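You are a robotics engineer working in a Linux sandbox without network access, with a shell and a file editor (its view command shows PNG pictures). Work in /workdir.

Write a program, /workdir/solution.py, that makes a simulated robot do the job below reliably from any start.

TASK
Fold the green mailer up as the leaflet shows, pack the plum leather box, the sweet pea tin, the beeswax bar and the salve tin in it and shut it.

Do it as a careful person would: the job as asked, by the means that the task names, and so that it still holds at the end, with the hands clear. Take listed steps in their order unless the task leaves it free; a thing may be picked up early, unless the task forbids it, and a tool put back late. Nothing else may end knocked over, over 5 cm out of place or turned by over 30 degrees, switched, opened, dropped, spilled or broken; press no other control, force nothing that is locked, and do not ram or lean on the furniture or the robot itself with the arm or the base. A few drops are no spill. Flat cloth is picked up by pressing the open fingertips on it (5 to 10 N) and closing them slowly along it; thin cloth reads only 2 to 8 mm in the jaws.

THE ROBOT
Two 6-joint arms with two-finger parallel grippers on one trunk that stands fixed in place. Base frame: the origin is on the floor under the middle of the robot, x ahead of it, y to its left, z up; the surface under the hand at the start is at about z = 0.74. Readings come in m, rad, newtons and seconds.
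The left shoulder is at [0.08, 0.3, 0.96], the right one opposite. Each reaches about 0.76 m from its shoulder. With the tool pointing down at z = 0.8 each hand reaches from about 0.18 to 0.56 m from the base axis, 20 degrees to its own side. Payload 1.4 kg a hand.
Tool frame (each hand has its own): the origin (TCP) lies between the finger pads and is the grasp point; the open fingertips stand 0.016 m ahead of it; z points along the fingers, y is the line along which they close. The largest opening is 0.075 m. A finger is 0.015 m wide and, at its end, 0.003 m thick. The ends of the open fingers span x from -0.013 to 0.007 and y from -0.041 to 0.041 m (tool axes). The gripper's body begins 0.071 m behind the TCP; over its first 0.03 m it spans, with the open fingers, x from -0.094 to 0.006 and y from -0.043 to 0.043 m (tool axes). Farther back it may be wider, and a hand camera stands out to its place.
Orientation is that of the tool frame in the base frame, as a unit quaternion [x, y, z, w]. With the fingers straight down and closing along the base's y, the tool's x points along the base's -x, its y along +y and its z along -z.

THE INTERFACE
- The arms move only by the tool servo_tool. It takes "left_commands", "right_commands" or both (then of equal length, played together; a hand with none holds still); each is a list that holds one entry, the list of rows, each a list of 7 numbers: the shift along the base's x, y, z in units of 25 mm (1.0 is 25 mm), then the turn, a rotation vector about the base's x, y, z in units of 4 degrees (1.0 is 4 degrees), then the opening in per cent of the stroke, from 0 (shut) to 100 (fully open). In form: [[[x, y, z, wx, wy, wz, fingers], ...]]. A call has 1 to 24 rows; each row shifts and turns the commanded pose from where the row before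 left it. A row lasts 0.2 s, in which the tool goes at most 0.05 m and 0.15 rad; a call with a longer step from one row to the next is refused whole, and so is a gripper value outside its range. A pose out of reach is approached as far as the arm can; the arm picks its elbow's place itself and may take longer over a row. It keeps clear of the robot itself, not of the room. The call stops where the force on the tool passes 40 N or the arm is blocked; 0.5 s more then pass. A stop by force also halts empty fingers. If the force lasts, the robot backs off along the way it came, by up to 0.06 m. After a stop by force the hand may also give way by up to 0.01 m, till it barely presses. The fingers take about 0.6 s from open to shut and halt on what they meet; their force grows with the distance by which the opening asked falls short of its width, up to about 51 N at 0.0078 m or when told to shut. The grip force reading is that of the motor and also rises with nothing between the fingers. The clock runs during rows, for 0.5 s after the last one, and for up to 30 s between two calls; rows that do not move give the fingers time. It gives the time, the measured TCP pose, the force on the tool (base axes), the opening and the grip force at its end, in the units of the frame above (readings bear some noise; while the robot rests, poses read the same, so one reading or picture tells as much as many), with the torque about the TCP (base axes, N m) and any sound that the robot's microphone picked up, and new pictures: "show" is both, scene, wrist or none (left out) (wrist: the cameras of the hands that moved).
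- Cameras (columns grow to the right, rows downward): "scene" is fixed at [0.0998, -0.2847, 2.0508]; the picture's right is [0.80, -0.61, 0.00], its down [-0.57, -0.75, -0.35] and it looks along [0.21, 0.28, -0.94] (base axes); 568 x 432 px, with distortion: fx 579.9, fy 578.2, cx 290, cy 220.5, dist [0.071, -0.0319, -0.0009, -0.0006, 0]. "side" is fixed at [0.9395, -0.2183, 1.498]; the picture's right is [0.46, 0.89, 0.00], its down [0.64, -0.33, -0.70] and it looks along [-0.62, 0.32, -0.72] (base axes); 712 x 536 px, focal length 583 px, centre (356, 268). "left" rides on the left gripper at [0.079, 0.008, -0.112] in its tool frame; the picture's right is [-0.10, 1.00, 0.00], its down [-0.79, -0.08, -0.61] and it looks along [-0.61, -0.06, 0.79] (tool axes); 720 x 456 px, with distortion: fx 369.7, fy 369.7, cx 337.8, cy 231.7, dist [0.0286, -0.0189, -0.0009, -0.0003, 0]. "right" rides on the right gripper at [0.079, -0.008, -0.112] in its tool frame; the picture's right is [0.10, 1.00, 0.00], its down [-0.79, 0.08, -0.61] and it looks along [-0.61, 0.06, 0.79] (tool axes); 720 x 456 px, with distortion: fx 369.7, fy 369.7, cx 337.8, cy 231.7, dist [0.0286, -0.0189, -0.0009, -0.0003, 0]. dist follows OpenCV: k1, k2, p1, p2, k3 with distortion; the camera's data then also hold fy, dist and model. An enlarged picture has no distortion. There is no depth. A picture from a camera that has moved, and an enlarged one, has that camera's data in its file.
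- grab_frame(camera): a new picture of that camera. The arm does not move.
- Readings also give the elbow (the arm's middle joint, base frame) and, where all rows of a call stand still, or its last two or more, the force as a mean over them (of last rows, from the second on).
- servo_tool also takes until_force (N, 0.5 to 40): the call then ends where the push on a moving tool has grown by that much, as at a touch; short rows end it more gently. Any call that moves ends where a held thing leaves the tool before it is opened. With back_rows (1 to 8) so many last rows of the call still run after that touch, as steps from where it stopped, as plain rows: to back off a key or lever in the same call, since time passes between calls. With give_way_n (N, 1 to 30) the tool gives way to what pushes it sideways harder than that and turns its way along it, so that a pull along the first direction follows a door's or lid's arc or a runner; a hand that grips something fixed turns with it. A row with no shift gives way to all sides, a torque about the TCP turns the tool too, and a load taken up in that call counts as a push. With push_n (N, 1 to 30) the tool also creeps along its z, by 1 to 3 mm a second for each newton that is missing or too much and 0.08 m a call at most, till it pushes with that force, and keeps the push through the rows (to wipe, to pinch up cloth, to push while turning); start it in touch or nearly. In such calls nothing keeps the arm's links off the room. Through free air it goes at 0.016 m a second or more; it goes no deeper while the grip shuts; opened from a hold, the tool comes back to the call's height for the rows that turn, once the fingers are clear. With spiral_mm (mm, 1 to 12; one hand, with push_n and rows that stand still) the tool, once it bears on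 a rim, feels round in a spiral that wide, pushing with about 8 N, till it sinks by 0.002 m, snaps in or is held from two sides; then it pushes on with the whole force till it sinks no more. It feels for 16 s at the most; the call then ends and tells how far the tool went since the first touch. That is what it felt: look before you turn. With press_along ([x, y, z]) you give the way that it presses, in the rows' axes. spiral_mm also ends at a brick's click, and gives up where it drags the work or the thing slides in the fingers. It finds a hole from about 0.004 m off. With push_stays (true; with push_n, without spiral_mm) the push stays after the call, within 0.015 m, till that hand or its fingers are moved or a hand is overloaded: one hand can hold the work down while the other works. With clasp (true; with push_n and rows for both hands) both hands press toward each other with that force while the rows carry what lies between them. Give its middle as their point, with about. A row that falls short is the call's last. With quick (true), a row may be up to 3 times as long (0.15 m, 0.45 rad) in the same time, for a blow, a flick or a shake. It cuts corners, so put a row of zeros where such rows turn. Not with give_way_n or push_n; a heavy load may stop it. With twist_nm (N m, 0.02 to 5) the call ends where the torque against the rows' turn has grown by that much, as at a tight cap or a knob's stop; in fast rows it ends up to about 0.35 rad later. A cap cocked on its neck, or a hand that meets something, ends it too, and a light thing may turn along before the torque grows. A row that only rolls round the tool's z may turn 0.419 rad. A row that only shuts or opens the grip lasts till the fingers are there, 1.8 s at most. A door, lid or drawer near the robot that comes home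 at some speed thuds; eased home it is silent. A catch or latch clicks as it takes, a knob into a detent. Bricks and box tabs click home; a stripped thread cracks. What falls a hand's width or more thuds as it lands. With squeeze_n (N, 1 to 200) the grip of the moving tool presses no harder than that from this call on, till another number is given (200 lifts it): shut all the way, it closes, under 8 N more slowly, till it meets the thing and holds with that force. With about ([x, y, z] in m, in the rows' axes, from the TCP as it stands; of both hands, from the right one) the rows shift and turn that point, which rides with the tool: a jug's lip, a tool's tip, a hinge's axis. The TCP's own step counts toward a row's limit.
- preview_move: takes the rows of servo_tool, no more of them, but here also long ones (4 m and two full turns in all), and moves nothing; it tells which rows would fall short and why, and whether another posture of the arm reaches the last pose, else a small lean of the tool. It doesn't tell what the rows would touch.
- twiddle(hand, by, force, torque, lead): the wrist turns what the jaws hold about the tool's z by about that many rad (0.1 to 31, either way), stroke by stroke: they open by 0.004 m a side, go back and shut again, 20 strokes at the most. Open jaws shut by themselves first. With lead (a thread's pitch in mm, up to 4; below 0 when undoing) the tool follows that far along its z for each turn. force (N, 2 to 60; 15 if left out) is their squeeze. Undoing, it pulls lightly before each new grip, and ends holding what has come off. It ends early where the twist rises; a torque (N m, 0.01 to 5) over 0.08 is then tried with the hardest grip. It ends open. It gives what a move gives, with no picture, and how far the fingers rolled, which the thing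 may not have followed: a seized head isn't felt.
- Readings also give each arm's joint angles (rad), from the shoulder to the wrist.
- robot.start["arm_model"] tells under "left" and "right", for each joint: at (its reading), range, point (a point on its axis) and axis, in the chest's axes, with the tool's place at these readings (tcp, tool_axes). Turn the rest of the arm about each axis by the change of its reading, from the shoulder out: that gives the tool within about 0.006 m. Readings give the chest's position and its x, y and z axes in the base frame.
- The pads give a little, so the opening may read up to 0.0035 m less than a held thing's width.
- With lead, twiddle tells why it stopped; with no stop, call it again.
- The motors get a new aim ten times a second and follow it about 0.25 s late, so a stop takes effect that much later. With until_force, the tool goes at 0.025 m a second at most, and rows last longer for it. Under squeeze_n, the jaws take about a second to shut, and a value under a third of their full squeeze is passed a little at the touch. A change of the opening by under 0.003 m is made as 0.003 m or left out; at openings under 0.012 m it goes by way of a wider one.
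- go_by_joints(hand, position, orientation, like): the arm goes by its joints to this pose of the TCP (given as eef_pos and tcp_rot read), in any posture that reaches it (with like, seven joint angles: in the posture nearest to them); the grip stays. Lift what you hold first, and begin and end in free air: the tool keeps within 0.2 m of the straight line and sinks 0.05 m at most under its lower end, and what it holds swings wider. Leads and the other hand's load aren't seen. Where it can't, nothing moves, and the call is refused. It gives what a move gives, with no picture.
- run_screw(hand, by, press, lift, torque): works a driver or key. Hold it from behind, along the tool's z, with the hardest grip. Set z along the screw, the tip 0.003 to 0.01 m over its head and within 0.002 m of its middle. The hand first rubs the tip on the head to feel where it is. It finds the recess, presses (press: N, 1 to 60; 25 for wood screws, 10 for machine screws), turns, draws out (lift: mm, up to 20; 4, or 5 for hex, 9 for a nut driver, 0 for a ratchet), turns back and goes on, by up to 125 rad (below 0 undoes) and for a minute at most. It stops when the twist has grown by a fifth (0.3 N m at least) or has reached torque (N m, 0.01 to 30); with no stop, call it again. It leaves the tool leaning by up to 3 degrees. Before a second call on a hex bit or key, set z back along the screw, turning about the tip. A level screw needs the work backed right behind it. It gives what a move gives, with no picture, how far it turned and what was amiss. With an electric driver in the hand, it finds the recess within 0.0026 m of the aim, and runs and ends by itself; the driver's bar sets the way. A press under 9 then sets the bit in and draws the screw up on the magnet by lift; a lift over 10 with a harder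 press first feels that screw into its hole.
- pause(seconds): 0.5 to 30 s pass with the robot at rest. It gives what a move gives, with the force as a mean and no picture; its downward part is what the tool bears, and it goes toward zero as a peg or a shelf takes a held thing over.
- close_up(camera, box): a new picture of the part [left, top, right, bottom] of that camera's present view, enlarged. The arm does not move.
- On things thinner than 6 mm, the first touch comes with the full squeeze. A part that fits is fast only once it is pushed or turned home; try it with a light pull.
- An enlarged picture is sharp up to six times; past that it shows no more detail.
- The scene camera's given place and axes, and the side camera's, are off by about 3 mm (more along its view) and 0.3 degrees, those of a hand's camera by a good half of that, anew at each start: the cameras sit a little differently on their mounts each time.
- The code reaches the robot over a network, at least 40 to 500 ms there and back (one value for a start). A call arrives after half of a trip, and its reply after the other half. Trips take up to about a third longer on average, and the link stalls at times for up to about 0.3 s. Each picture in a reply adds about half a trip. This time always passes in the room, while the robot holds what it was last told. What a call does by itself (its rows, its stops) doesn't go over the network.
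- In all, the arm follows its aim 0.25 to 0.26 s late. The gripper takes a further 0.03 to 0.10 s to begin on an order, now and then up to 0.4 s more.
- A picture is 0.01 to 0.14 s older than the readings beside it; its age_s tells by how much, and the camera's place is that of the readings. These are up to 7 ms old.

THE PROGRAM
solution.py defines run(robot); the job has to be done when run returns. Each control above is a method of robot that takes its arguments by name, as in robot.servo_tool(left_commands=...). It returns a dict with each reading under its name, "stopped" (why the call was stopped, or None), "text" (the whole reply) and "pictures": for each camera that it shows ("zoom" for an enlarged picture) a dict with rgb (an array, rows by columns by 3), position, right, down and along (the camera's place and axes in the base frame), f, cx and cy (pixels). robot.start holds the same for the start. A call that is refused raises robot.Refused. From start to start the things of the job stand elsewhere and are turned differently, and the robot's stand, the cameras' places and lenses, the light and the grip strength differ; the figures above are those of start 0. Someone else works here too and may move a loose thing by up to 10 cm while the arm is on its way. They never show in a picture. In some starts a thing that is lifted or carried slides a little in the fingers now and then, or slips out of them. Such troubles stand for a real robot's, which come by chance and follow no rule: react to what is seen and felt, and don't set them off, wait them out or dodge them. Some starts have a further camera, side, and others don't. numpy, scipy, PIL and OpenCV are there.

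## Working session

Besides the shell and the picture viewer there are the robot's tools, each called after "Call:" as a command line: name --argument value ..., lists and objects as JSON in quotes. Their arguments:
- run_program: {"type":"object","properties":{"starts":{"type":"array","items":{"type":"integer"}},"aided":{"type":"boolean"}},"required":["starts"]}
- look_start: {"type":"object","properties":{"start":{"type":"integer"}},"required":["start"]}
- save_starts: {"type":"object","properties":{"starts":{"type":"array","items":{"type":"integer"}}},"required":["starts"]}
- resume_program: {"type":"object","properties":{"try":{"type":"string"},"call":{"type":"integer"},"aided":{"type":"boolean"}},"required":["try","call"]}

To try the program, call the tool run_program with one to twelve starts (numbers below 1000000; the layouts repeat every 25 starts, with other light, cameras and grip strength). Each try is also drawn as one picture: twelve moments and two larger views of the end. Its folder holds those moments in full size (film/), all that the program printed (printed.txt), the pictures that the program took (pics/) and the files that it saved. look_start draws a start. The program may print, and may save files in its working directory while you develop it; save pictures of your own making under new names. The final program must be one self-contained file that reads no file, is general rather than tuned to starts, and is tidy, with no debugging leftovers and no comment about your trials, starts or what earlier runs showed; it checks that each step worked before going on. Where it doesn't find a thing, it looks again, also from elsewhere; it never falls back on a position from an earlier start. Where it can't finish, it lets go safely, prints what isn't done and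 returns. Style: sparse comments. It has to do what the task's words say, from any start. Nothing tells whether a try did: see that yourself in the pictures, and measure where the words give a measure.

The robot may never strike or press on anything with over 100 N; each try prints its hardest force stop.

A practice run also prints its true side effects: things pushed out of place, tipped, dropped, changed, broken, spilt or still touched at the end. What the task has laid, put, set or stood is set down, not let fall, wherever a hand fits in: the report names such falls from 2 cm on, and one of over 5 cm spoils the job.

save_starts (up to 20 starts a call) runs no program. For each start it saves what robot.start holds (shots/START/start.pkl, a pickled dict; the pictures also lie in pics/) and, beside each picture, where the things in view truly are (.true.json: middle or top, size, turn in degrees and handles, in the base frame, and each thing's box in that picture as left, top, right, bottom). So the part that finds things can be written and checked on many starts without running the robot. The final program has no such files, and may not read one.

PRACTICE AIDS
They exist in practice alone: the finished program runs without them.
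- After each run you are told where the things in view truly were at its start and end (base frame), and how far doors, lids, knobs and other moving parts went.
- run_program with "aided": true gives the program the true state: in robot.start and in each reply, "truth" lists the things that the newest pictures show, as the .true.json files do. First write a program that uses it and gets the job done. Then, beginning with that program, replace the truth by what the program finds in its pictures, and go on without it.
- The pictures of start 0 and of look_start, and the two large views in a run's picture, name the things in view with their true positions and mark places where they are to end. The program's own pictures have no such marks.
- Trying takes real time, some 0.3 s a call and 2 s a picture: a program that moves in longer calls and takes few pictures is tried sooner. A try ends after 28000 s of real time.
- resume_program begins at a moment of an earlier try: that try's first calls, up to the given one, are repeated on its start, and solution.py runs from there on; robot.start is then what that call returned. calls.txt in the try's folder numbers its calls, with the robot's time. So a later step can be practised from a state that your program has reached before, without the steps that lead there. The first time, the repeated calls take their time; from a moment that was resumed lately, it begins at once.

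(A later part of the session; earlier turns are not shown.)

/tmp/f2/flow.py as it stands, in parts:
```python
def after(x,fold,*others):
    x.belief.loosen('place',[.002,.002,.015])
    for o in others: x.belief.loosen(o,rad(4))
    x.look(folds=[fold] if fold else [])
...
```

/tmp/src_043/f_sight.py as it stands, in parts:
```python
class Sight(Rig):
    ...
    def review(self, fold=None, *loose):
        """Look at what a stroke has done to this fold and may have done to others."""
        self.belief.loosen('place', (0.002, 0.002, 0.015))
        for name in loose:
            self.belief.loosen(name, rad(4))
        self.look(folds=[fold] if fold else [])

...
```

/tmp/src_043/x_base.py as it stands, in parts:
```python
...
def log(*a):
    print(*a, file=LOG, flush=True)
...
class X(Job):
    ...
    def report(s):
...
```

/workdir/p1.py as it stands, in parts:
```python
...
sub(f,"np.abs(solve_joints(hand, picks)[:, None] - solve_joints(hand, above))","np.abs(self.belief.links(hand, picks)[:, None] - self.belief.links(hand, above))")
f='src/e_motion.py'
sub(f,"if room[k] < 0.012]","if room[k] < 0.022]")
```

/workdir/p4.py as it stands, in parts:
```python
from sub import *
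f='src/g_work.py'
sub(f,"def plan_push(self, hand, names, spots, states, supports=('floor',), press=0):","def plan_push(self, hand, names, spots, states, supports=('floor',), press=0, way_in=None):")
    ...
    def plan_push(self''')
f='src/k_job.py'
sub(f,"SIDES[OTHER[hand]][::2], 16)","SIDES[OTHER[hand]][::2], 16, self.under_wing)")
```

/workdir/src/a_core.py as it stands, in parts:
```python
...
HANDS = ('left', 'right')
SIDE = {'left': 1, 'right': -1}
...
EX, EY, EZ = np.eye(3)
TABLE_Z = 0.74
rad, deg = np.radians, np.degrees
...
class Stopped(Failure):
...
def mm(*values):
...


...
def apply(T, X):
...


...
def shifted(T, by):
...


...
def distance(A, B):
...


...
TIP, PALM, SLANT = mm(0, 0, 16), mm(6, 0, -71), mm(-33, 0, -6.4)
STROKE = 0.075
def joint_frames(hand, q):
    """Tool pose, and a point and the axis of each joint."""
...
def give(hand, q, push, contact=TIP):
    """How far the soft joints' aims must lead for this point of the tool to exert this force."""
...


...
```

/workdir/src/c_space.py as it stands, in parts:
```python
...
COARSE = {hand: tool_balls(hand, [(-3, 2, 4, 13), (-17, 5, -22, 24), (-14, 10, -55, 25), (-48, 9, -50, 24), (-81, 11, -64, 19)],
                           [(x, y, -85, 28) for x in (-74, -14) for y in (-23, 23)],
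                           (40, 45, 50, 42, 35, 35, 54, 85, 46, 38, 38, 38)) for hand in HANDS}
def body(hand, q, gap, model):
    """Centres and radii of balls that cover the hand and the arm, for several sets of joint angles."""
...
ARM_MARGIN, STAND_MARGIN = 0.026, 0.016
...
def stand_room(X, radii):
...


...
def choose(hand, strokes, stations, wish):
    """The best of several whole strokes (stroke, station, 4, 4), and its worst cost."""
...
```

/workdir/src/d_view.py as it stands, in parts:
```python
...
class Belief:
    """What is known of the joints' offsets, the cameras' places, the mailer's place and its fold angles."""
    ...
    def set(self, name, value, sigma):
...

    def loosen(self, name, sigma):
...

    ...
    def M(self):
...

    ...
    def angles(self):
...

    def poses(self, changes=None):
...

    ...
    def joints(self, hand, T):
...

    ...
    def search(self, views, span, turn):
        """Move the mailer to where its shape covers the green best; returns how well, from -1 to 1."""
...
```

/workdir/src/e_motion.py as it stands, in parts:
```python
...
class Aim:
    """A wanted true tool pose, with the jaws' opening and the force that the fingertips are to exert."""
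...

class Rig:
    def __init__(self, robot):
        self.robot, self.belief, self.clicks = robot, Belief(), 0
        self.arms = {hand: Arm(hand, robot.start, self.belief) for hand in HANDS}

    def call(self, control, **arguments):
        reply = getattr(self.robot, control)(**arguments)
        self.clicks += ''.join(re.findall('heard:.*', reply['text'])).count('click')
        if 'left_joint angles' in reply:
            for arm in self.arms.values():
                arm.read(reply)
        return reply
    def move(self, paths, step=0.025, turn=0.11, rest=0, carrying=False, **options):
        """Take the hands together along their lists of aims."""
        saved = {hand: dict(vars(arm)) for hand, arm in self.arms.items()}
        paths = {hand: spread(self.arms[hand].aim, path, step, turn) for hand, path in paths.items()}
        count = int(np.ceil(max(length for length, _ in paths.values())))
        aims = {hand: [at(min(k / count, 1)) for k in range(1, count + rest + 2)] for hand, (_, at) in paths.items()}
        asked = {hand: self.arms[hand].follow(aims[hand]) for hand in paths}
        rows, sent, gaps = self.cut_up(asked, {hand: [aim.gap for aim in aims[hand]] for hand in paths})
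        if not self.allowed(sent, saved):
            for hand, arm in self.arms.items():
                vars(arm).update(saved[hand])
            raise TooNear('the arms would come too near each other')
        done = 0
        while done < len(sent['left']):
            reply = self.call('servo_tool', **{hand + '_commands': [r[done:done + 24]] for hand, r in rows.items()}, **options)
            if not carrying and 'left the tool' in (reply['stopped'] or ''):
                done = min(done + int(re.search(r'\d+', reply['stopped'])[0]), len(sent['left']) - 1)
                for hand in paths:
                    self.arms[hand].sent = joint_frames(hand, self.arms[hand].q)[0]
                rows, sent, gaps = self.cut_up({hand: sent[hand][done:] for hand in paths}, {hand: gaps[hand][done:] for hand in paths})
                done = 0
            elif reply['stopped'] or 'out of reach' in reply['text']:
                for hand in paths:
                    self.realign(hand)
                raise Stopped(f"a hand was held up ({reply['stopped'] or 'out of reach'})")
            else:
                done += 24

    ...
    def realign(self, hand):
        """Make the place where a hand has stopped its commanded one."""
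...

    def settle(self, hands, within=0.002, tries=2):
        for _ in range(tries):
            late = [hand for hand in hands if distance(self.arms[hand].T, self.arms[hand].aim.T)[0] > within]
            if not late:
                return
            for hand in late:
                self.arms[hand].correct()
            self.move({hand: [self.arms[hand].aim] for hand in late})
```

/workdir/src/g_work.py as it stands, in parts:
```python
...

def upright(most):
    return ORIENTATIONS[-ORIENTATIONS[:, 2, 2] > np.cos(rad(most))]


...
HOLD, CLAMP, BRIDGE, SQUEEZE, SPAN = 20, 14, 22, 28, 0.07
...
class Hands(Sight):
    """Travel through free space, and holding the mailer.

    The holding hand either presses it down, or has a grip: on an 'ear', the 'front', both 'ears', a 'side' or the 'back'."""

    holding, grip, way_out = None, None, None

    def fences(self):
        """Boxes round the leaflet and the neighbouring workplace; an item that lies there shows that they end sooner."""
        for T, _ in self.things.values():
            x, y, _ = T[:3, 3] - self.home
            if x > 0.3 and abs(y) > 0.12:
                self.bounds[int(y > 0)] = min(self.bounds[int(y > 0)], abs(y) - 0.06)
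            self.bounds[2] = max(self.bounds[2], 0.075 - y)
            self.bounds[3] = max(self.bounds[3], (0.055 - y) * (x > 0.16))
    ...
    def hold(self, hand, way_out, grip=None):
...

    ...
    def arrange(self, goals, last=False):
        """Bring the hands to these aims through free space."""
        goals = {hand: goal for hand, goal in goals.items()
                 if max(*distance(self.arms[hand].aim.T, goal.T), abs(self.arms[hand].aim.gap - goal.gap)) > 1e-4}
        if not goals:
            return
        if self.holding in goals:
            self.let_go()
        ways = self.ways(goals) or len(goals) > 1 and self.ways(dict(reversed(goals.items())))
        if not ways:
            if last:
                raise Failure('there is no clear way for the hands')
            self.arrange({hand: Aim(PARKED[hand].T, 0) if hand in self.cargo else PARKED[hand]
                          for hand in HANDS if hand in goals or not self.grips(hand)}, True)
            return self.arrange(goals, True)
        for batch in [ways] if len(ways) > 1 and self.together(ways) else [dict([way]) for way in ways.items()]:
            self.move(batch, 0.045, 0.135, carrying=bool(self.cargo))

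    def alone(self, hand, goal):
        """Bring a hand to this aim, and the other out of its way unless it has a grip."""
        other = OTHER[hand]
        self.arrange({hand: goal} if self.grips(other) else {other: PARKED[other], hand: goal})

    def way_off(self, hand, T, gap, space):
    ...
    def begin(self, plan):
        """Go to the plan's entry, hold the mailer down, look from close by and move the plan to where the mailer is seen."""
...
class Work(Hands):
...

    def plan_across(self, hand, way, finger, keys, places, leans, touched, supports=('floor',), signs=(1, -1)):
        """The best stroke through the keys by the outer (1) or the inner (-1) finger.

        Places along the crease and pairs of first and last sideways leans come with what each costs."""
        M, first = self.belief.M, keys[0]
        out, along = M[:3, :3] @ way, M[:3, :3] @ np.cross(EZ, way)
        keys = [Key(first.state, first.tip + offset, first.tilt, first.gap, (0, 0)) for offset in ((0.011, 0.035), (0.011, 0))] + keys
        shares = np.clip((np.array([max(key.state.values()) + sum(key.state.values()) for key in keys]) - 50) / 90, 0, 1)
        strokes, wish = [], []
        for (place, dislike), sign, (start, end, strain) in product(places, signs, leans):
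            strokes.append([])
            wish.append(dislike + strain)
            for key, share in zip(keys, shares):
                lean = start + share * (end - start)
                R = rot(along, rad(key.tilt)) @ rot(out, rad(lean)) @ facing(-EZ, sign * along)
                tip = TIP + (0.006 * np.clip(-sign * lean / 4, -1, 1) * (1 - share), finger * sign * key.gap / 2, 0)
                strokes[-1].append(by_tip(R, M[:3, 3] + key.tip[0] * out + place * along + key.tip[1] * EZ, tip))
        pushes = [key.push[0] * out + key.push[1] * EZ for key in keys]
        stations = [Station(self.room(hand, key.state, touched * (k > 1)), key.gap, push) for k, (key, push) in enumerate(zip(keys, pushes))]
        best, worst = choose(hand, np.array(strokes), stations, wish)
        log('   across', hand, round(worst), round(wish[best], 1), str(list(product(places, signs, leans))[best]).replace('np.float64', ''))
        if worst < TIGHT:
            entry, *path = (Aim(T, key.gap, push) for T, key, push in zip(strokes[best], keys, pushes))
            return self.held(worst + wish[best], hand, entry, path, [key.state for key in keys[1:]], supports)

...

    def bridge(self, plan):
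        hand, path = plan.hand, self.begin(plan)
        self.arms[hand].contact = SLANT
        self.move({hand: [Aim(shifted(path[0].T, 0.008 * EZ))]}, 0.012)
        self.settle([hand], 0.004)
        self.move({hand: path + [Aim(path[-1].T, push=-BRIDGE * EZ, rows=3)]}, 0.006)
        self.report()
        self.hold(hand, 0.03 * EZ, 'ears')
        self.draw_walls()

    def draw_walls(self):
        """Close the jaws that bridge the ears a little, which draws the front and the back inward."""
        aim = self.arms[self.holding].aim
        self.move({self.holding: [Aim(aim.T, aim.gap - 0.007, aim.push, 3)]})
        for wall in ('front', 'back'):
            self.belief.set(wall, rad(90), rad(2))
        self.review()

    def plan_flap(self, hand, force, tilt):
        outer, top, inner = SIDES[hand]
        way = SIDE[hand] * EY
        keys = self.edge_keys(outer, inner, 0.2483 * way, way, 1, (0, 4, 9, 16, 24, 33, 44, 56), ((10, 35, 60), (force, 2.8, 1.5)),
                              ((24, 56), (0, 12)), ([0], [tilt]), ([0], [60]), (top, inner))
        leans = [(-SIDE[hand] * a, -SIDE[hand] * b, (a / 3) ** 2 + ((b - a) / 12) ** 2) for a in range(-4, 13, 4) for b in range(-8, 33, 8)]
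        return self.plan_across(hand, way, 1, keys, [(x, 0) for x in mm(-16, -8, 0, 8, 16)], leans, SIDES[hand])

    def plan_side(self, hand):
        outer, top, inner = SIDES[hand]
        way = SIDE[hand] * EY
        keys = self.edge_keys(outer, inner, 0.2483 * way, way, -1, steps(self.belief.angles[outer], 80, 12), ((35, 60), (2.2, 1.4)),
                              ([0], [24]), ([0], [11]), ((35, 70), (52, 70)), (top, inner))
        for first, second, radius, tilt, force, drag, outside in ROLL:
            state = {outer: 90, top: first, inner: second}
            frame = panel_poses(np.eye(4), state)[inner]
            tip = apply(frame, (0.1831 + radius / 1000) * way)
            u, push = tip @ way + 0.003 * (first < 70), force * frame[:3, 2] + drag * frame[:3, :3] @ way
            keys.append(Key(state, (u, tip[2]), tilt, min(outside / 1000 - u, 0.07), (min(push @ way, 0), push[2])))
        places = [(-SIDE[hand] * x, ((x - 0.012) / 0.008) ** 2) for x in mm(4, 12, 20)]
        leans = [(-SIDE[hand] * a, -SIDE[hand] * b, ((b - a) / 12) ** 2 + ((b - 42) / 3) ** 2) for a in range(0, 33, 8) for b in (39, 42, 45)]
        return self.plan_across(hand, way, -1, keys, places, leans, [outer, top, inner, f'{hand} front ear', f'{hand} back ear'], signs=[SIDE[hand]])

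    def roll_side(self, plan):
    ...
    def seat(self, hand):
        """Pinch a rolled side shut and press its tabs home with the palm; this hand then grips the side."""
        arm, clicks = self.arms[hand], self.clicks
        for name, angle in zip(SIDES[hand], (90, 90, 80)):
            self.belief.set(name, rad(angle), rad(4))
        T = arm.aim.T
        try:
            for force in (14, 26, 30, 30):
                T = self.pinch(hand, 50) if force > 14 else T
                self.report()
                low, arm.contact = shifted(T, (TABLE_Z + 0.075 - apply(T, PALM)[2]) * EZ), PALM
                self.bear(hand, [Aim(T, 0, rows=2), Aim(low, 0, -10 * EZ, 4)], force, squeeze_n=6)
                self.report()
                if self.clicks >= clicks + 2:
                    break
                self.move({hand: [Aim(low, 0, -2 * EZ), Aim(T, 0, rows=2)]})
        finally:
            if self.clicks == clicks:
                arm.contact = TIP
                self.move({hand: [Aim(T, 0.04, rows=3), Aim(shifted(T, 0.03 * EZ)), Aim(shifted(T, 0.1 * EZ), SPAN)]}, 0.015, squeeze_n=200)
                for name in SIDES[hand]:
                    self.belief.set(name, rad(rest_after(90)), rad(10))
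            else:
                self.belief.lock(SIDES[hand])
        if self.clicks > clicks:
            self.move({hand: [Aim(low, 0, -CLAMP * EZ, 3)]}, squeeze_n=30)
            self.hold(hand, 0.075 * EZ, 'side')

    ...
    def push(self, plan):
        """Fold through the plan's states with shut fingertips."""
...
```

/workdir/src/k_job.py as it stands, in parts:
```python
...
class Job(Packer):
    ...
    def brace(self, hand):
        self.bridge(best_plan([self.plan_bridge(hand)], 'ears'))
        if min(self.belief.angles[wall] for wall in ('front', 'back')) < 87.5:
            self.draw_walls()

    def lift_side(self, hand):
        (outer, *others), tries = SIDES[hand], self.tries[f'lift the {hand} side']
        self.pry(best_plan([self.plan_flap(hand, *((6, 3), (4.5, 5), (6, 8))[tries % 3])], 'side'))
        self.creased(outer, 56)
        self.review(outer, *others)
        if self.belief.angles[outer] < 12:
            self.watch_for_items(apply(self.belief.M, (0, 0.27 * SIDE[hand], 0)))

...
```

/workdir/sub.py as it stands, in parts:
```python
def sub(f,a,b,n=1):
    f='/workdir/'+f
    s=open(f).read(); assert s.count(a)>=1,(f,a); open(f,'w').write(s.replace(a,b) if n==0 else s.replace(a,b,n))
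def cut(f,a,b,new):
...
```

```bash
cd /workdir; cat sub.py; cat > /tmp/e1.py <<'EOF'
import sys; sys.path.insert(0,'/workdir')
from sub import *
f='src/e_motion.py'
sub(f,'''class Rig:
    def __init__(self, robot):
        self.robot, self.belief, self.clicks = robot, Belief(), 0
''','''class Rig:
    def __init__(self, robot):
        self.robot, self.belief, self.clicks, self.holding = robot, Belief(), 0, None
''')
sub(f,'''                done = min(done + int(re.search(r'\\d+', reply['stopped'])[0]), len(sent['left']) - 1)
                for hand in paths:
                    self.arms[hand].sent = joint_frames(hand, self.arms[hand].q)[0]
''','''                done = min(done + int(re.search(r'\\d+', reply['stopped'])[0]), len(sent['left']) - 1)
                self.resume(paths)
                for hand in paths:
                    self.arms[hand].sent = joint_frames(hand, self.arms[hand].q)[0]
''')
sub(f,'''                for hand in paths:
                    self.realign(hand)
                raise Stopped(f"a hand was held up ({reply['stopped'] or 'out of reach'})")
''','''                for hand in paths:
                    self.realign(hand)
                if reply['stopped']:
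                    self.resume(paths)
                raise Stopped(f"a hand was held up ({reply['stopped'] or 'out of reach'})")
''')
sub(f,'''    def settle(self, hands''','''    def resume(self, moved):
        """A stop also ends the press of the hand that stood still; let it press again."""
        for hand in set(HANDS) - set(moved):
            aim = self.arms[hand].aim
            self.realign(hand)
            if hand == self.holding:
                self.move({hand: [Aim(aim.T, aim.gap, aim.push, 3)]})

    def settle(self, hands''')
f='src/g_work.py'
sub(f,"    holding, grip, way_out = None, None, None\n","    grip, way_out = None, None\n")
sub(f,'''            self.move(batch, 0.045, 0.135, carrying=bool(self.cargo))
''','''            self.move(batch, 0.045, 0.135, carrying=bool(self.cargo))
            astray = [hand for hand in batch if np.any(np.greater(distance(self.arms[hand].T, self.arms[hand].aim.T), (0.025, rad(9))))]
            for hand in astray:
                self.realign(hand)
            if astray:
                raise Stopped('a hand has not got to its place')
''')
# bracing
cut(f,"    def bridge(self, plan):","    def plan_flap(",'''    def bridge(self, plan):
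        hand, path = plan.hand, self.begin(plan)
        self.arms[hand].contact = SLANT
        self.move({hand: [Aim(shifted(path[0].T, 0.008 * EZ))]}, 0.012)
        self.settle([hand], 0.004)
        self.belief.loosen('back', rad(15))
        self.move({hand: path + [Aim(path[-1].T, push=-BRIDGE * EZ, rows=3)]}, 0.006)
        self.report()
        self.hold(hand, 0.03 * EZ, 'ears')
        self.belief.set('front', rad(87), rad(2))
        self.belief.set('back', rad(88), rad(2))

    def draw_walls(self, front, back):
        """Turn the front and the back inward by these angles, with the jaws that bridge their ears."""
        aim = self.arms[self.holding].aim
        T = shifted(aim.T, 0.00055 * (front - back) * self.belief.M[:3, 0])
        self.move({self.holding: [Aim(T, np.clip(aim.gap - 0.0011 * (front + back), 0.054, STROKE), aim.push, 3)]})
        for wall, angle in (('front', front), ('back', back)):
            self.belief.set(wall, self.belief[wall][0] + rad(0.8 * angle), rad(2))

''')
f='src/k_job.py'
sub(f,'''        if min(self.belief.angles[wall] for wall in ('front', 'back')) < 87.5:
            self.draw_walls()
''','''        self.review()
        for _ in range(2):
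            front, back = itemgetter('front', 'back')(self.belief.angles)
            if front > 86.3 and 86.8 < back < 90.2:
                break
            self.draw_walls(*np.clip((88 - front, 88.5 - back), -4, 6))
            self.review()
''')
sub(f,"((6, 3), (4.5, 5), (6, 8))[tries % 3]","((6, 3), (6, 0), (4.5, 5))[(tries - 1) % 3]")
EOF
python3 /tmp/e1.py; grep -h -A12 "brace the walls" runs/043*/log.txt | grep -E "LOOK|MID|STEP" | sed -E 's/ ?[LR](be|fe|inner|outer|top|wing):[-0-9?()]+//g' | cut -c1-150 | head -70
```

```text
def sub(f,a,b,n=1):
    f='/workdir/'+f
    s=open(f).read(); assert s.count(a)>=1,(f,a); open(f,'w').write(s.replace(a,b) if n==0 else s.replace(a,b,n))
def cut(f,a,b,new):
    f='/workdir/'+f
    s=open(f).read(); i=s.index(a); j=s.index(b,i+1) if b else len(s); open(f,'w').write(s[:i]+new+s[j:])
STEP 10 brace the walls 1 place [ 0.378  0.018 -3.622] right front
   LOOK [92, 80] 143 264s dM [-0.6, -1.9] -0.4  back:79 front:86 lid:1
   MID 146 268s dM [-0.6, -1.9] -0.4  back:85(79) front:86 lid:1
   LOOK [853, 672] 154 273s dM [-0.7, -2.5] -0.3  back:89 front:89
STEP 11 brace the walls 1 place [ 0.392 -0.014  0.47 ] left front
   LOOK [796, 711] 173 359s dM [-0.8, -4.4] -0.5  back:77 front:87 lid:1
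STEP 12 brace the walls 2 place [ 0.392 -0.014  0.475] left front
   LOOK [793, 706] 177 359s dM [0.2, -4.4] -0.5  back:77 front:87 lid:1
STEP 13 brace the walls 3 place [ 0.392 -0.014  0.493] left front
   LOOK [794, 705] 181 359s dM [0.1, -4.3] -0.5  back:77 front:87 lid:1
STEP 14 brace the walls 4 place [ 0.392 -0.014  0.497] left front
   LOOK [794, 703] 185 359s dM [0.1, -4.3] -0.5  back:77 front:87 lid:1
STEP 15 brace the walls 5 place [ 0.392 -0.014  0.507] left front
   LOOK [794, 703] 189 359s dM [0.1, -5.3] -0.5  back:77 front:87 lid:1
   MID 193 416s dM [22.1, -7.5] -3.5  back:74(77) front:50(87) lid:1
STEP 11 brace the walls 1 place [0.383 0.072 1.419] right front
   LOOK [71, 61] 173 340s dM [2.5, -1.6] 0.5  back:75 front:86 lid:1
   MID 176 345s dM [2.5, -1.6] 0.5  back:89(75) front:86 lid:1
   LOOK [542, 369] 184 351s dM [2.2, -1.6] 0.6  back:92 front:89
STEP 11 brace the walls 1 place [ 0.379  0.057 -1.048] right front
   LOOK [72, 66] 148 351s dM [0.4, -2.6] 0.1  back:75 front:86 lid:1
   MID 151 356s dM [0.4, -2.6] 0.1  back:89(75) front:86 lid:1
STEP 9 brace the walls 1 place [ 0.38  -0.092 -5.545] left front
   LOOK [66, 59] 133 264s dM [-2.3, -0.8] -0.5  back:76 front:86 lid:1
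   MID 136 268s dM [-2.3, -0.8] -0.5  back:88(75) front:86 lid:1
   LOOK [672, 554] 144 274s dM [-2.7, -1.2] -0.5  back:90 front:88
STEP 10 brace the walls 1 place [0.389 0.007 0.836] left front
   LOOK [807, 720] 145 275s dM [0.9, -1.4] 0.2  back:73 front:87 lid:1
STEP 11 shift the mailer 1 place [0.389 0.006 0.828] left front
   LOOK [811, 760] 153 291s dM [-0.3, -2.8] 0.2  back:72 front:86 lid:1
STEP 12 brace the walls 2 place [ 0.391 -0.019 -1.192] left front
   LOOK [813, 767] 157 291s dM [-0.3, -2.9] 0.2  back:72 front:86 lid:1
STEP 13 shift the mailer 2 place [ 0.391 -0.019 -1.207] left front
   LOOK [777, 746] 163 298s dM [-0.3, -2.9] -0.0  back:71 front:85 lid:1
STEP 14 brace the walls 3 place [ 0.385 -0.016  1.032] left front
   LOOK [76, 66] 166 308s dM [0.4, -2.8] 0.0  back:71 front:85 lid:1
   MID 169 312s dM [0.4, -2.8] 0.0  back:86(71) front:85
STEP 12 brace the walls 1 place [0.381 0.033 1.109] right front
   LOOK [53, 46] 198 371s dM [4.8, -3.2] -0.2  back:76 front:87 lid:1
   MID 202 376s dM [4.8, -3.2] -0.2  back:87(75) front:87 lid:1
STEP 9 brace the walls 1 place [ 0.376 -0.009  2.714] left front
   LOOK [78, 71] 137 249s dM [0.6, 1.9] 0.3  back:73 front:86 lid:1
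   MID 140 253s dM [0.6, 1.9] 0.3  back:87(73) front:86 lid:1
   LOOK [741, 583] 148 258s dM [0.1, 1.9] 0.3  back:88 front:88
```

```bash
cd /workdir; cat > /tmp/e2.py <<'EOF'
import sys; sys.path.insert(0,'/workdir')
from sub import *
f='src/e_motion.py'
sub(f,"self.robot, self.belief, self.clicks, self.holding = robot, Belief(), 0, None","self.robot, self.belief, self.clicks = robot, Belief(), 0")
sub(f,"            if hand == self.holding:\n","            if aim.push.any():\n")
f='src/g_work.py'
sub(f,"    grip, way_out = None, None\n","    holding, grip, way_out = None, None, None\n")
# seat
sub(f,"def plan_across(self, hand, way, finger, keys, places, leans, touched, supports=('floor',), signs=(1, -1)):",
      "def plan_across(self, hand, way, finger, keys, places, leans, touched, supports=('floor',), signs=(1, -1), after=None):")
sub(f,'''        best, worst = choose(hand, np.array(strokes), stations, wish)
        log('   across',''','''        wish = np.array(wish) + (after(hand, np.array(strokes)[:, -1]) if after else 0)
        best, worst = choose(hand, np.array(strokes), stations, wish)
        log('   across',''')
sub(f,"places = [(-SIDE[hand] * x, ((x - 0.012) / 0.008) ** 2) for x in mm(4, 12, 20)]","places = [(-SIDE[hand] * x, ((x - 0.02) / 0.008) ** 2) for x in mm(12, 20, 27, 34)]")
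sub(f,'''        return self.plan_across(hand, way, -1, keys, places, leans, [outer, top, inner, f'{hand} front ear', f'{hand} back ear'], signs=[SIDE[hand]])
''','''        touched = [outer, top, inner, f'{hand} front ear', f'{hand} back ear']
        return self.plan_across(hand, way, -1, keys, places, leans, touched, signs=[SIDE[hand]], after=self.cramp)

    def cramp(self, hand, T):
        """How much the robot's stand is in the way of a press with the palm from these poses."""
        q = self.belief.joints(hand, palm_down(T))
        room = stand_room(*body(hand, q + give(hand, q, -26 * EZ, PALM), 0.01, COARSE))
        return np.minimum((500 * np.maximum(STAND_MARGIN - room, 0)) ** 2, 60)
''')
sub(f,"def upright(most):","def palm_down(T):\n    \"\"\"The poses lowered till the palm rests on a side wall.\"\"\"\n    return shifted(T, np.multiply.outer(TABLE_Z + 0.075 - T[..., 2, :] @ (*PALM, 1), EZ))\n\n\ndef upright(most):")
sub(f,"low, arm.contact = shifted(T, (TABLE_Z + 0.075 - apply(T, PALM)[2]) * EZ), PALM","low, arm.contact = palm_down(T), PALM")
EOF
python3 /tmp/e2.py; grep -n "upright(" src/*.py; grep -h -A45 "fold the .* side" runs/043_start1{12,18,15}/log.txt | grep -vE "CHECKPOINT|force" | sed -E 's/ ?[LR](be|fe|wing):[-0-9?()]+//g' | cut -c1-170 | sed -n 1,130p
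```

```text
src/g_work.py:18:def upright(most):
STEP 13 fold the left side 1 place [ 0.38  -0.092 -5.038] right ears
   across left 0 0.7 (((-0.012), (0.0)), 1, (-32, -42, 0.6944444444444445))
178 346s l [15, 270, 77] e[-1, 1, 1] F[4, -2, -1] g52  
   LOOK [102, 100] 179 346s dM [-2.4, -0.2] -0.0  Linner:1(5) Louter:53?(21) Ltop:15(10) back:91 front:88
180 348s l [16, 269, 48] e[0, 0, -2] F[0, 0, 3] g52  
181 350s l [14, 270, 39] e[-2, 1, -3] F[1, 1, 3] g52  
182 355s l [11, 97, 56] e[-1, -7, 1] F[-1, 2, 5] g54  
   MID 183 355s dM [-2.4, -0.2] -0.0  Linner:18(5) Louter:88(21) Ltop:94(10) back:91 front:88
184 357s l [11, 100, 32] e[-1, -4, 11] F[-6, 4, 13] g21  
   MID 185 357s dM [-2.4, -0.2] -0.0  Linner:66(5) Louter:89(21) Ltop:96(10) back:91? front:88?
   MID 186 357s dM [-2.4, -0.2] -0.0  Linner:66(80) Louter:89 Ltop:96(90) back:91? front:88?
187 361s l [18, 96, 21] e[6, -8, 6] F[-2, 2, 16] g26  
   MID 188 361s dM [-2.3, -1.2] -0.0  Linner:68(80) Louter:89 Ltop:95(90) back:91 front:88?
189 363s l [16, 99, 21] e[4, -5, 0] F[2, -3, -5] g25  
190 364s l [15, 106, 23] e[3, 1, 2] F[0, -1, -2] g9  
   MID 191 364s dM [-3.4, -0.2] -0.0 tilt1 Linner:111(80) Louter:90 Ltop:69(90) Router:1 back:91 front:88?
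192 368s l [16, 105, 17] e[3, 0, 2] F[-3, -2, 26] g9  ['heard: click, click']
   MID 193 368s dM [-3.4, -0.2] -0.0  Linner:92(80) Louter:90 Ltop:89 Router:1 back:91? front:88?
194 370s l [16, 104, 19] e[4, -2, 4] F[-2, 0, 16] g9  
195 372s r [6, -77, 97] e[1, -2, -3] F[-1, 0, -3] g59  
   LOOK [497, 428] 199 372s dM [-3.4, -0.6] -0.4  Linner:91 Louter:90 Ltop:90 Router:1 back:91 front:88?
STEP 14 lift the right side 1 place [ 0.379 -0.092 -4.605] left side
   across right 2 17.0 (((-0.016), 0), -1, (12, 24, 17.0))
200 381s r [-19, -206, 42] e[-8, 22, 3] F[-4, 2, 1] g59  
201 383s r [-13, -230, 39] e[-2, -1, 0] F[-4, 2, 1] g59  
   LOOK [133, 122] 202 383s dM [-3.1, -1.1] -0.3  Linner:91 Louter:90 Ltop:90 Router:1 back:91 front:88?
203 385s r [-13, -230, 13] e[-3, -1, 1] F[0, 1, 2] g59  
204 386s r [-16, -231, 1] e[-6, -1, -3] F[0, 1, 2] g59  
205 388s r [-16, -220, 1] e[-5, -1, -3] F[1, -5, 0] g59  
   miss [-5.1 -0.9 -2.7]
206 393s r [-19, -117, 120] e[2, 1, 3] F[0, -2, -3] g59  
   MID 207 393s dM [-3.1, -1.1] -0.3  Linner:91 Louter:90 Ltop:90 Rinner:12(1) Router:47(-0) Rtop:41(0) back:91 front:88?
208 394s r [-22, -132, 150] e[0, 0, 2] F[0, 1, -3] g59  
   LOOK [608, 520] 212 394s dM [-3.3, -0.8] -0.3  Linner:91 Louter:90 Ltop:90 Rinner:12?(8) Router:47?(18) Rtop:41?(9) back:87 front:88
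STEP 15 fold the right side 1 place [ 0.379 -0.091 -4.707] left side
   across right 0 0.7 (((0.012), (0.0)), -1, (32, 42, 0.6944444444444445))
213 404s r [12, -272, 70] e[-5, -1, -1] F[1, 1, 3] g53  
   LOOK [100, 94] 214 404s dM [-2.3, -1.7] -0.2  Linner:91 Louter:90 Ltop:90 Rinner:0(7) Router:47?(17) Rtop:17(10) back:87 front:88
215 406s r [13, -273, 43] e[-4, -1, -1] F[0, -1, 2] g53  
216 407s r [16, -273, 43] e[-1, -1, 0] F[-5, 1, 1] g53  
217 408s r [14, -272, 35] e[-3, 0, -1] F[1, -2, 3] g53  
218 413s r [9, -102, 58] e[-3, 3, 2] F[0, 0, 7] g54  
   MID 219 413s dM [-2.3, -1.7] -0.2  Linner:91 Louter:90 Ltop:90 Rinner:16(7) Router:87(17) Rtop:95(10) back:87 front:88
220 416s r [12, -100, 31] e[0, 4, 10] F[-8, -1, 16] g21  
   MID 221 416s dM [-1.3, -1.6] 0.8  Linner:90 Louter:90 Ltop:90 Rinner:66(7) Router:89(17) Rtop:96(10) back:87? front:88?
   MID 222 416s dM [-1.3, -1.6] 0.8  Linner:90 Louter:90 Ltop:90 Rinner:66(80) Router:89 Rtop:96(90) back:87? front:88?
224 420s r [21, -97, 23] e[8, 7, 8] F[-4, 1, 15] g24  
   MID 225 420s dM [-1.3, -1.6] 0.8  Linner:90 Louter:90 Ltop:90 Rinner:67(80) Router:89 Rtop:95(90) back:87? front:88?
226 422s r [17, -100, 25] e[4, 5, 4] F[2, 2, -6] g24  
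227 424s r [16, -106, 26] e[3, -1, 5] F[2, 2, -4] g9  
   MID 228 424s dM [-2.2, -2.7] -0.2 tilt1 Linner:90 Louter:90 Ltop:90 Rinner:107(80) Router:90 Rtop:73(90) back:87? front:88?
232 428s r [18, -105, 24] e[5, 1, 9] F[-7, -1, 26] g8  
   MID 233 428s dM [-2.2, -2.7] -0.2  Linner:90 Louter:90 Ltop:90 Rinner:106(80) Router:90 Rtop:74(90) back:87? front:88?
234 430s r [15, -106, 24] e[3, 0, 3] F[0, 2, -5] g8  
235 431s r [16, -106, 25] e[4, 0, 4] F[0, 0, -4] g8  
   MID 236 431s dM [-2.2, -2.7] -0.2  Linner:90 Louter:90 Ltop:90 Rinner:106(80) Router:90 Rtop:74(90) back:87? front:88?
241 436s r [19, -104, 19] e[6, 2, 5] F[0, 0, 16] g10  ['heard: click, click']
   MID 242 436s dM [-2.2, -2.7] -0.2  Linner:90 Louter:90 Ltop:90 Rinner:100(80) Router:90 Rtop:81(90) back:87? front:88?
244 438s r [18, -105, 17] e[5, 0, 3] F[-1, 0, 12] g9  
246 439s l [17, 104, 16] e[4, 0, 1] F[0, -3, 4] g9  
248 440s l [17, 103, 15] e[3, -1, 1] F[1, -2, 1] g33  
250 443s l [14, 105, 90] e[1, 1, 1] F[-1, 0, -1] g33  
   LOOK [489, 369] 254 443s dM [-3.2, -1.0] 0.0  Linner:89 Louter:90 Ltop:90 Rinner:100(90) Router:90 Rtop:81(90) back:87? front:88?
STEP 16 centre the box 1 place [ 0.379 -0.092 -5.037] right side
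   slide right [541. 217.  39.   0.   0.]
256 452s l [-110, 384, 172] e[-7, 0, -2] F[2, -1, 0] g40  
257 455s r [45, -12, 16] e[2, -4, 1] F[-2, -3, 3] g9  
258 457s r [48, -10, 18] e[4, -1, 4] F[0, -2, 15] g9  
   LOOK [507, 416] 262 457s dM [-3.0, -0.8] -0.1  Linner:89 Louter:90 Ltop:90 Rinner:99(90) Router:90 Rtop:81(90) back:89 front:89
STEP 17 pack item 1 of 4 1 place [ 0.409 -0.003 -0.911] right side
263 464s r [15, -104, 15] e[1, -4, 0] F[-2, -2, 1] g9  
264 465s r [14, -105, 14] e[0, -4, 0] F[0, -1, 0] g33  
265 467s r [14, -103, 92] e[0, -2, 3] F[0, 0, -3] g33  
   carry right plum leather box 9 (180, 8) 30 3 4 2
--
STEP 31 fold the left wing 1 place [ 0.408 -0.007 -0.516] right side
   wing left 0 (36, 0)
450 774s l [121, 142, 118] e[-2, -1, -5] F[0, 0, 2] g66  
   LOOK [88, 78] 451 774s dM [-3.3, -0.3] 0.3  Linner:89? Louter:90? Ltop:90? Rinner:99(90) Router:90 Rtop:81(90) back:89 front:89 lid:-6?(1) tuck:50?
452 776s l [106, 143, 122] e[0, 0, 0] F[6, 2, -1] g66  
453 781s l [76, 67, 127] e[1, -1, 1] F[-8, 2, 2] g66  
   MID 454 781s dM [-4.3, -0.3] 0.3  Linner:89? Louter:90? Ltop:90 Rinner:99(90) Router:90 Rtop:82(90) back:89 front:89 lid:-4(1) tuck:50
455 784s l [75, 66, 126] e[0, -3, 0] F[-4, 0, 2] g16  
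   MID 456 784s dM [-4.3, -0.3] 0.3  Linner:89? Louter:90? Ltop:90 Rinner:99(90) Router:90 Rtop:82(90) back:89? front:89? lid:-6(1) tuck:50
457 787s l [72, 130, 123] e[-3, 1, -3] F[-4, -2, 2] g66  
   LOOK [643, 542] 461 787s dM [-3.4, -0.3] 0.1  Linner:89? Louter:90? Ltop:90 Rinner:99(90) Router:90 Rtop:82(90) back:89? front:89 lid:-6?(-0) tuck:50?
STEP 32 fold the right wing 1 place [ 0.407 -0.008 -0.06 ] right side
462 794s r [-3, -105, 37] e[-2, -1, -4] F[2, 2, -4] g9  
463 795s r [-2, -104, 40] e[-1, 0, -2] F[3, 3, -3] g33  
464 796s r [-2, -104, 90] e[-1, -1, -1] F[0, 0, -2] g33  
   astride left 3 (58, 0)
465 803s l [-55, 84, 157] e[-55, -19, 64] F[0, -1, 1] g36 r [-76, -270, 144] e[19, 23, -30] F[-1, 0, -2] g41  
466 805s l [-2, 105, 89] e[-2, 0, -3] F[-1, -2, 2] g36 r [-98, -295, 174] e[-1, -2, 0] F[0, 0, -2] g41  
   LOOK [95, 54] 467 805s dM [-3.2, -2.1] 0.0  Linner:89 Louter:90 Ltop:90 Rinner:98(90) Router:90 Rtop:81(90) back:89 front:89 lid:-1 tuck:50
468 808s l [-4, 104, 39] e[-4, 0, -3] F[1, -1, 2] g36  
469 810s l [-4, 105, 39] e[-3, 1, -3] F[0, -1, 3] g9  
470 812s l [0, 103, 43] e[-1, -2, 1] F[0, -1, 14] g9  
   wing right 0 (36, 0)
471 818s r [101, -143, 200] e[-26, 1, 81] F[-8, 2, -1] g66  
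472 821s r [126, -144, 116] e[-2, -2, -4] F[-1, 0, 2] g66  
   LOOK [92, 76] 473 821s dM [-2.9, -1.1] 0.1  Linner:90 Louter:90 Ltop:90 Rinner:98(90) Router:90? Rtop:81?(90) back:89 front:89(92) lid:-1 tuck:50?
474 822s r [108, -143, 119] e[-1, 0, -2] F[7, -2, -2] g66  
475 827s r [81, -67, 126] e[2, 2, 0] F[-8, -2, 1] g66  
   MID 476 827s dM [-2.9, -1.1] 0.1  Linner:90 Louter:90 Ltop:90 Rinner:98?(90) Router:90? Rtop:81(90) back:89 front:89(92) lid:-4(-0) tuck:50
477 830s r [81, -65, 126] e[2, 3, 1] F[0, 0, 2] g16  
   MID 478 830s dM [-2.9, -1.1] 0.1  Linner:90 Louter:90 Ltop:90 Rinner:98?(90) Router:90? Rtop:81(90) back:89? front:89?(92) lid:-7(-0) tuck:50
479 833s r [78, -132, 125] e[-1, -3, -1] F[-5, 2, 1] g66  
   LOOK [685, 576] 483 833s dM [-3.6, -1.2] -0.2  Linner:90 Louter:90 Ltop:90 Rinner:98?(90) Router:90? Rtop:81(90) back:89? front:89 lid:-7?(0) tuck:50?
STEP 33 shut the lid 1 place [ 0.408 -0.007  0.219] left side
484 838s l [-3, 105, 40] e[-3, 0, -3] F[-2, 0, 4] g9  
485 839s l [-3, 105, 39] e[-3, 0, -3] F[0, 1, 3] g33  
486 841s l [0, 105, 92] e[0, 0, 0] F[-1, -1, -3] g33  
   backstop left 0 (60, 50, 4)
   backstop right 0 (60, 50, 4)
487 848s l [83, 150, 131] e[-13, 89, 102] F[-7, -2, 1] g6 r [-65, -216, 143] e[35, 72, -32] F[5, 0, 0] g40  
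488 850s l [91, 59, 24] e[-5, -1, -5] F[-1, 0, 3] g6 r [-99, -295, 171] e[0, -2, -3] F[5, 1, 0] g40  
   LOOK [72, 65] 489 850s dM [-3.1, -1.5] 0.0  Linner:90 Louter:90 Ltop:89 Rinner:98?(90) Router:90 Rtop:81(90) back:89 front:89 lid:-1(0) tuck:50?
490 852s l [78, 50, 7] e[-4, 0, -6] F[8, 1, -3] g6  
491 854s l [79, 50, 10] e[-3, 0, -2] F[0, 0, -3] g6  
492 855s l [83, 50, 13] e[1, 0, 0] F[0, 0, -2] g6  
493 857s l [74, 49, 8] e[0, -1, 3] F[-3, 1, 17] g5  
   shut right 15 1 (0, 30, 10, -1) [70, 70, 64, 55, 54, 56, 49, 44, 41, 46, 70, 70, 70]
   shut right 25 0 (-35, 30, 10, -1) [70, 70, 64, 54, 53, 56, 49, 44, 41, 46, 70, 70, 70]
   shut right 35 0 (-35, 20, 10, -1) [73, 73, 65, 53, 53, 56, 49, 44, 41, 46, 70, 70, 70]
494 863s r [68, 40, 268] e[-1, 0, -8] F[2, 1, 3] g70  
   LOOK [50, 37] 495 863s dM [-3.4, 0.3] -0.0  Linner:90 Louter:90 Ltop:89 Rinner:98?(90) Router:90? Rtop:81?(90) back:89 front:89 lid:-1(0) tuck:49
496 865s r [78, 38, 246] e[0, -2, -6] F[-2, 0, 1] g70  
497 870s r [-29, 36, 136] e[0, -4, 1] F[4, 5, 4] g57  
   MID 498 870s dM [-2.4, 0.3] -0.0  Linner:90 Louter:90 Ltop:89 Rinner:98?(90) Router:90? Rtop:81?(90) back:91(88) front:90 lid:48(0) tuck:78(50)
--
```

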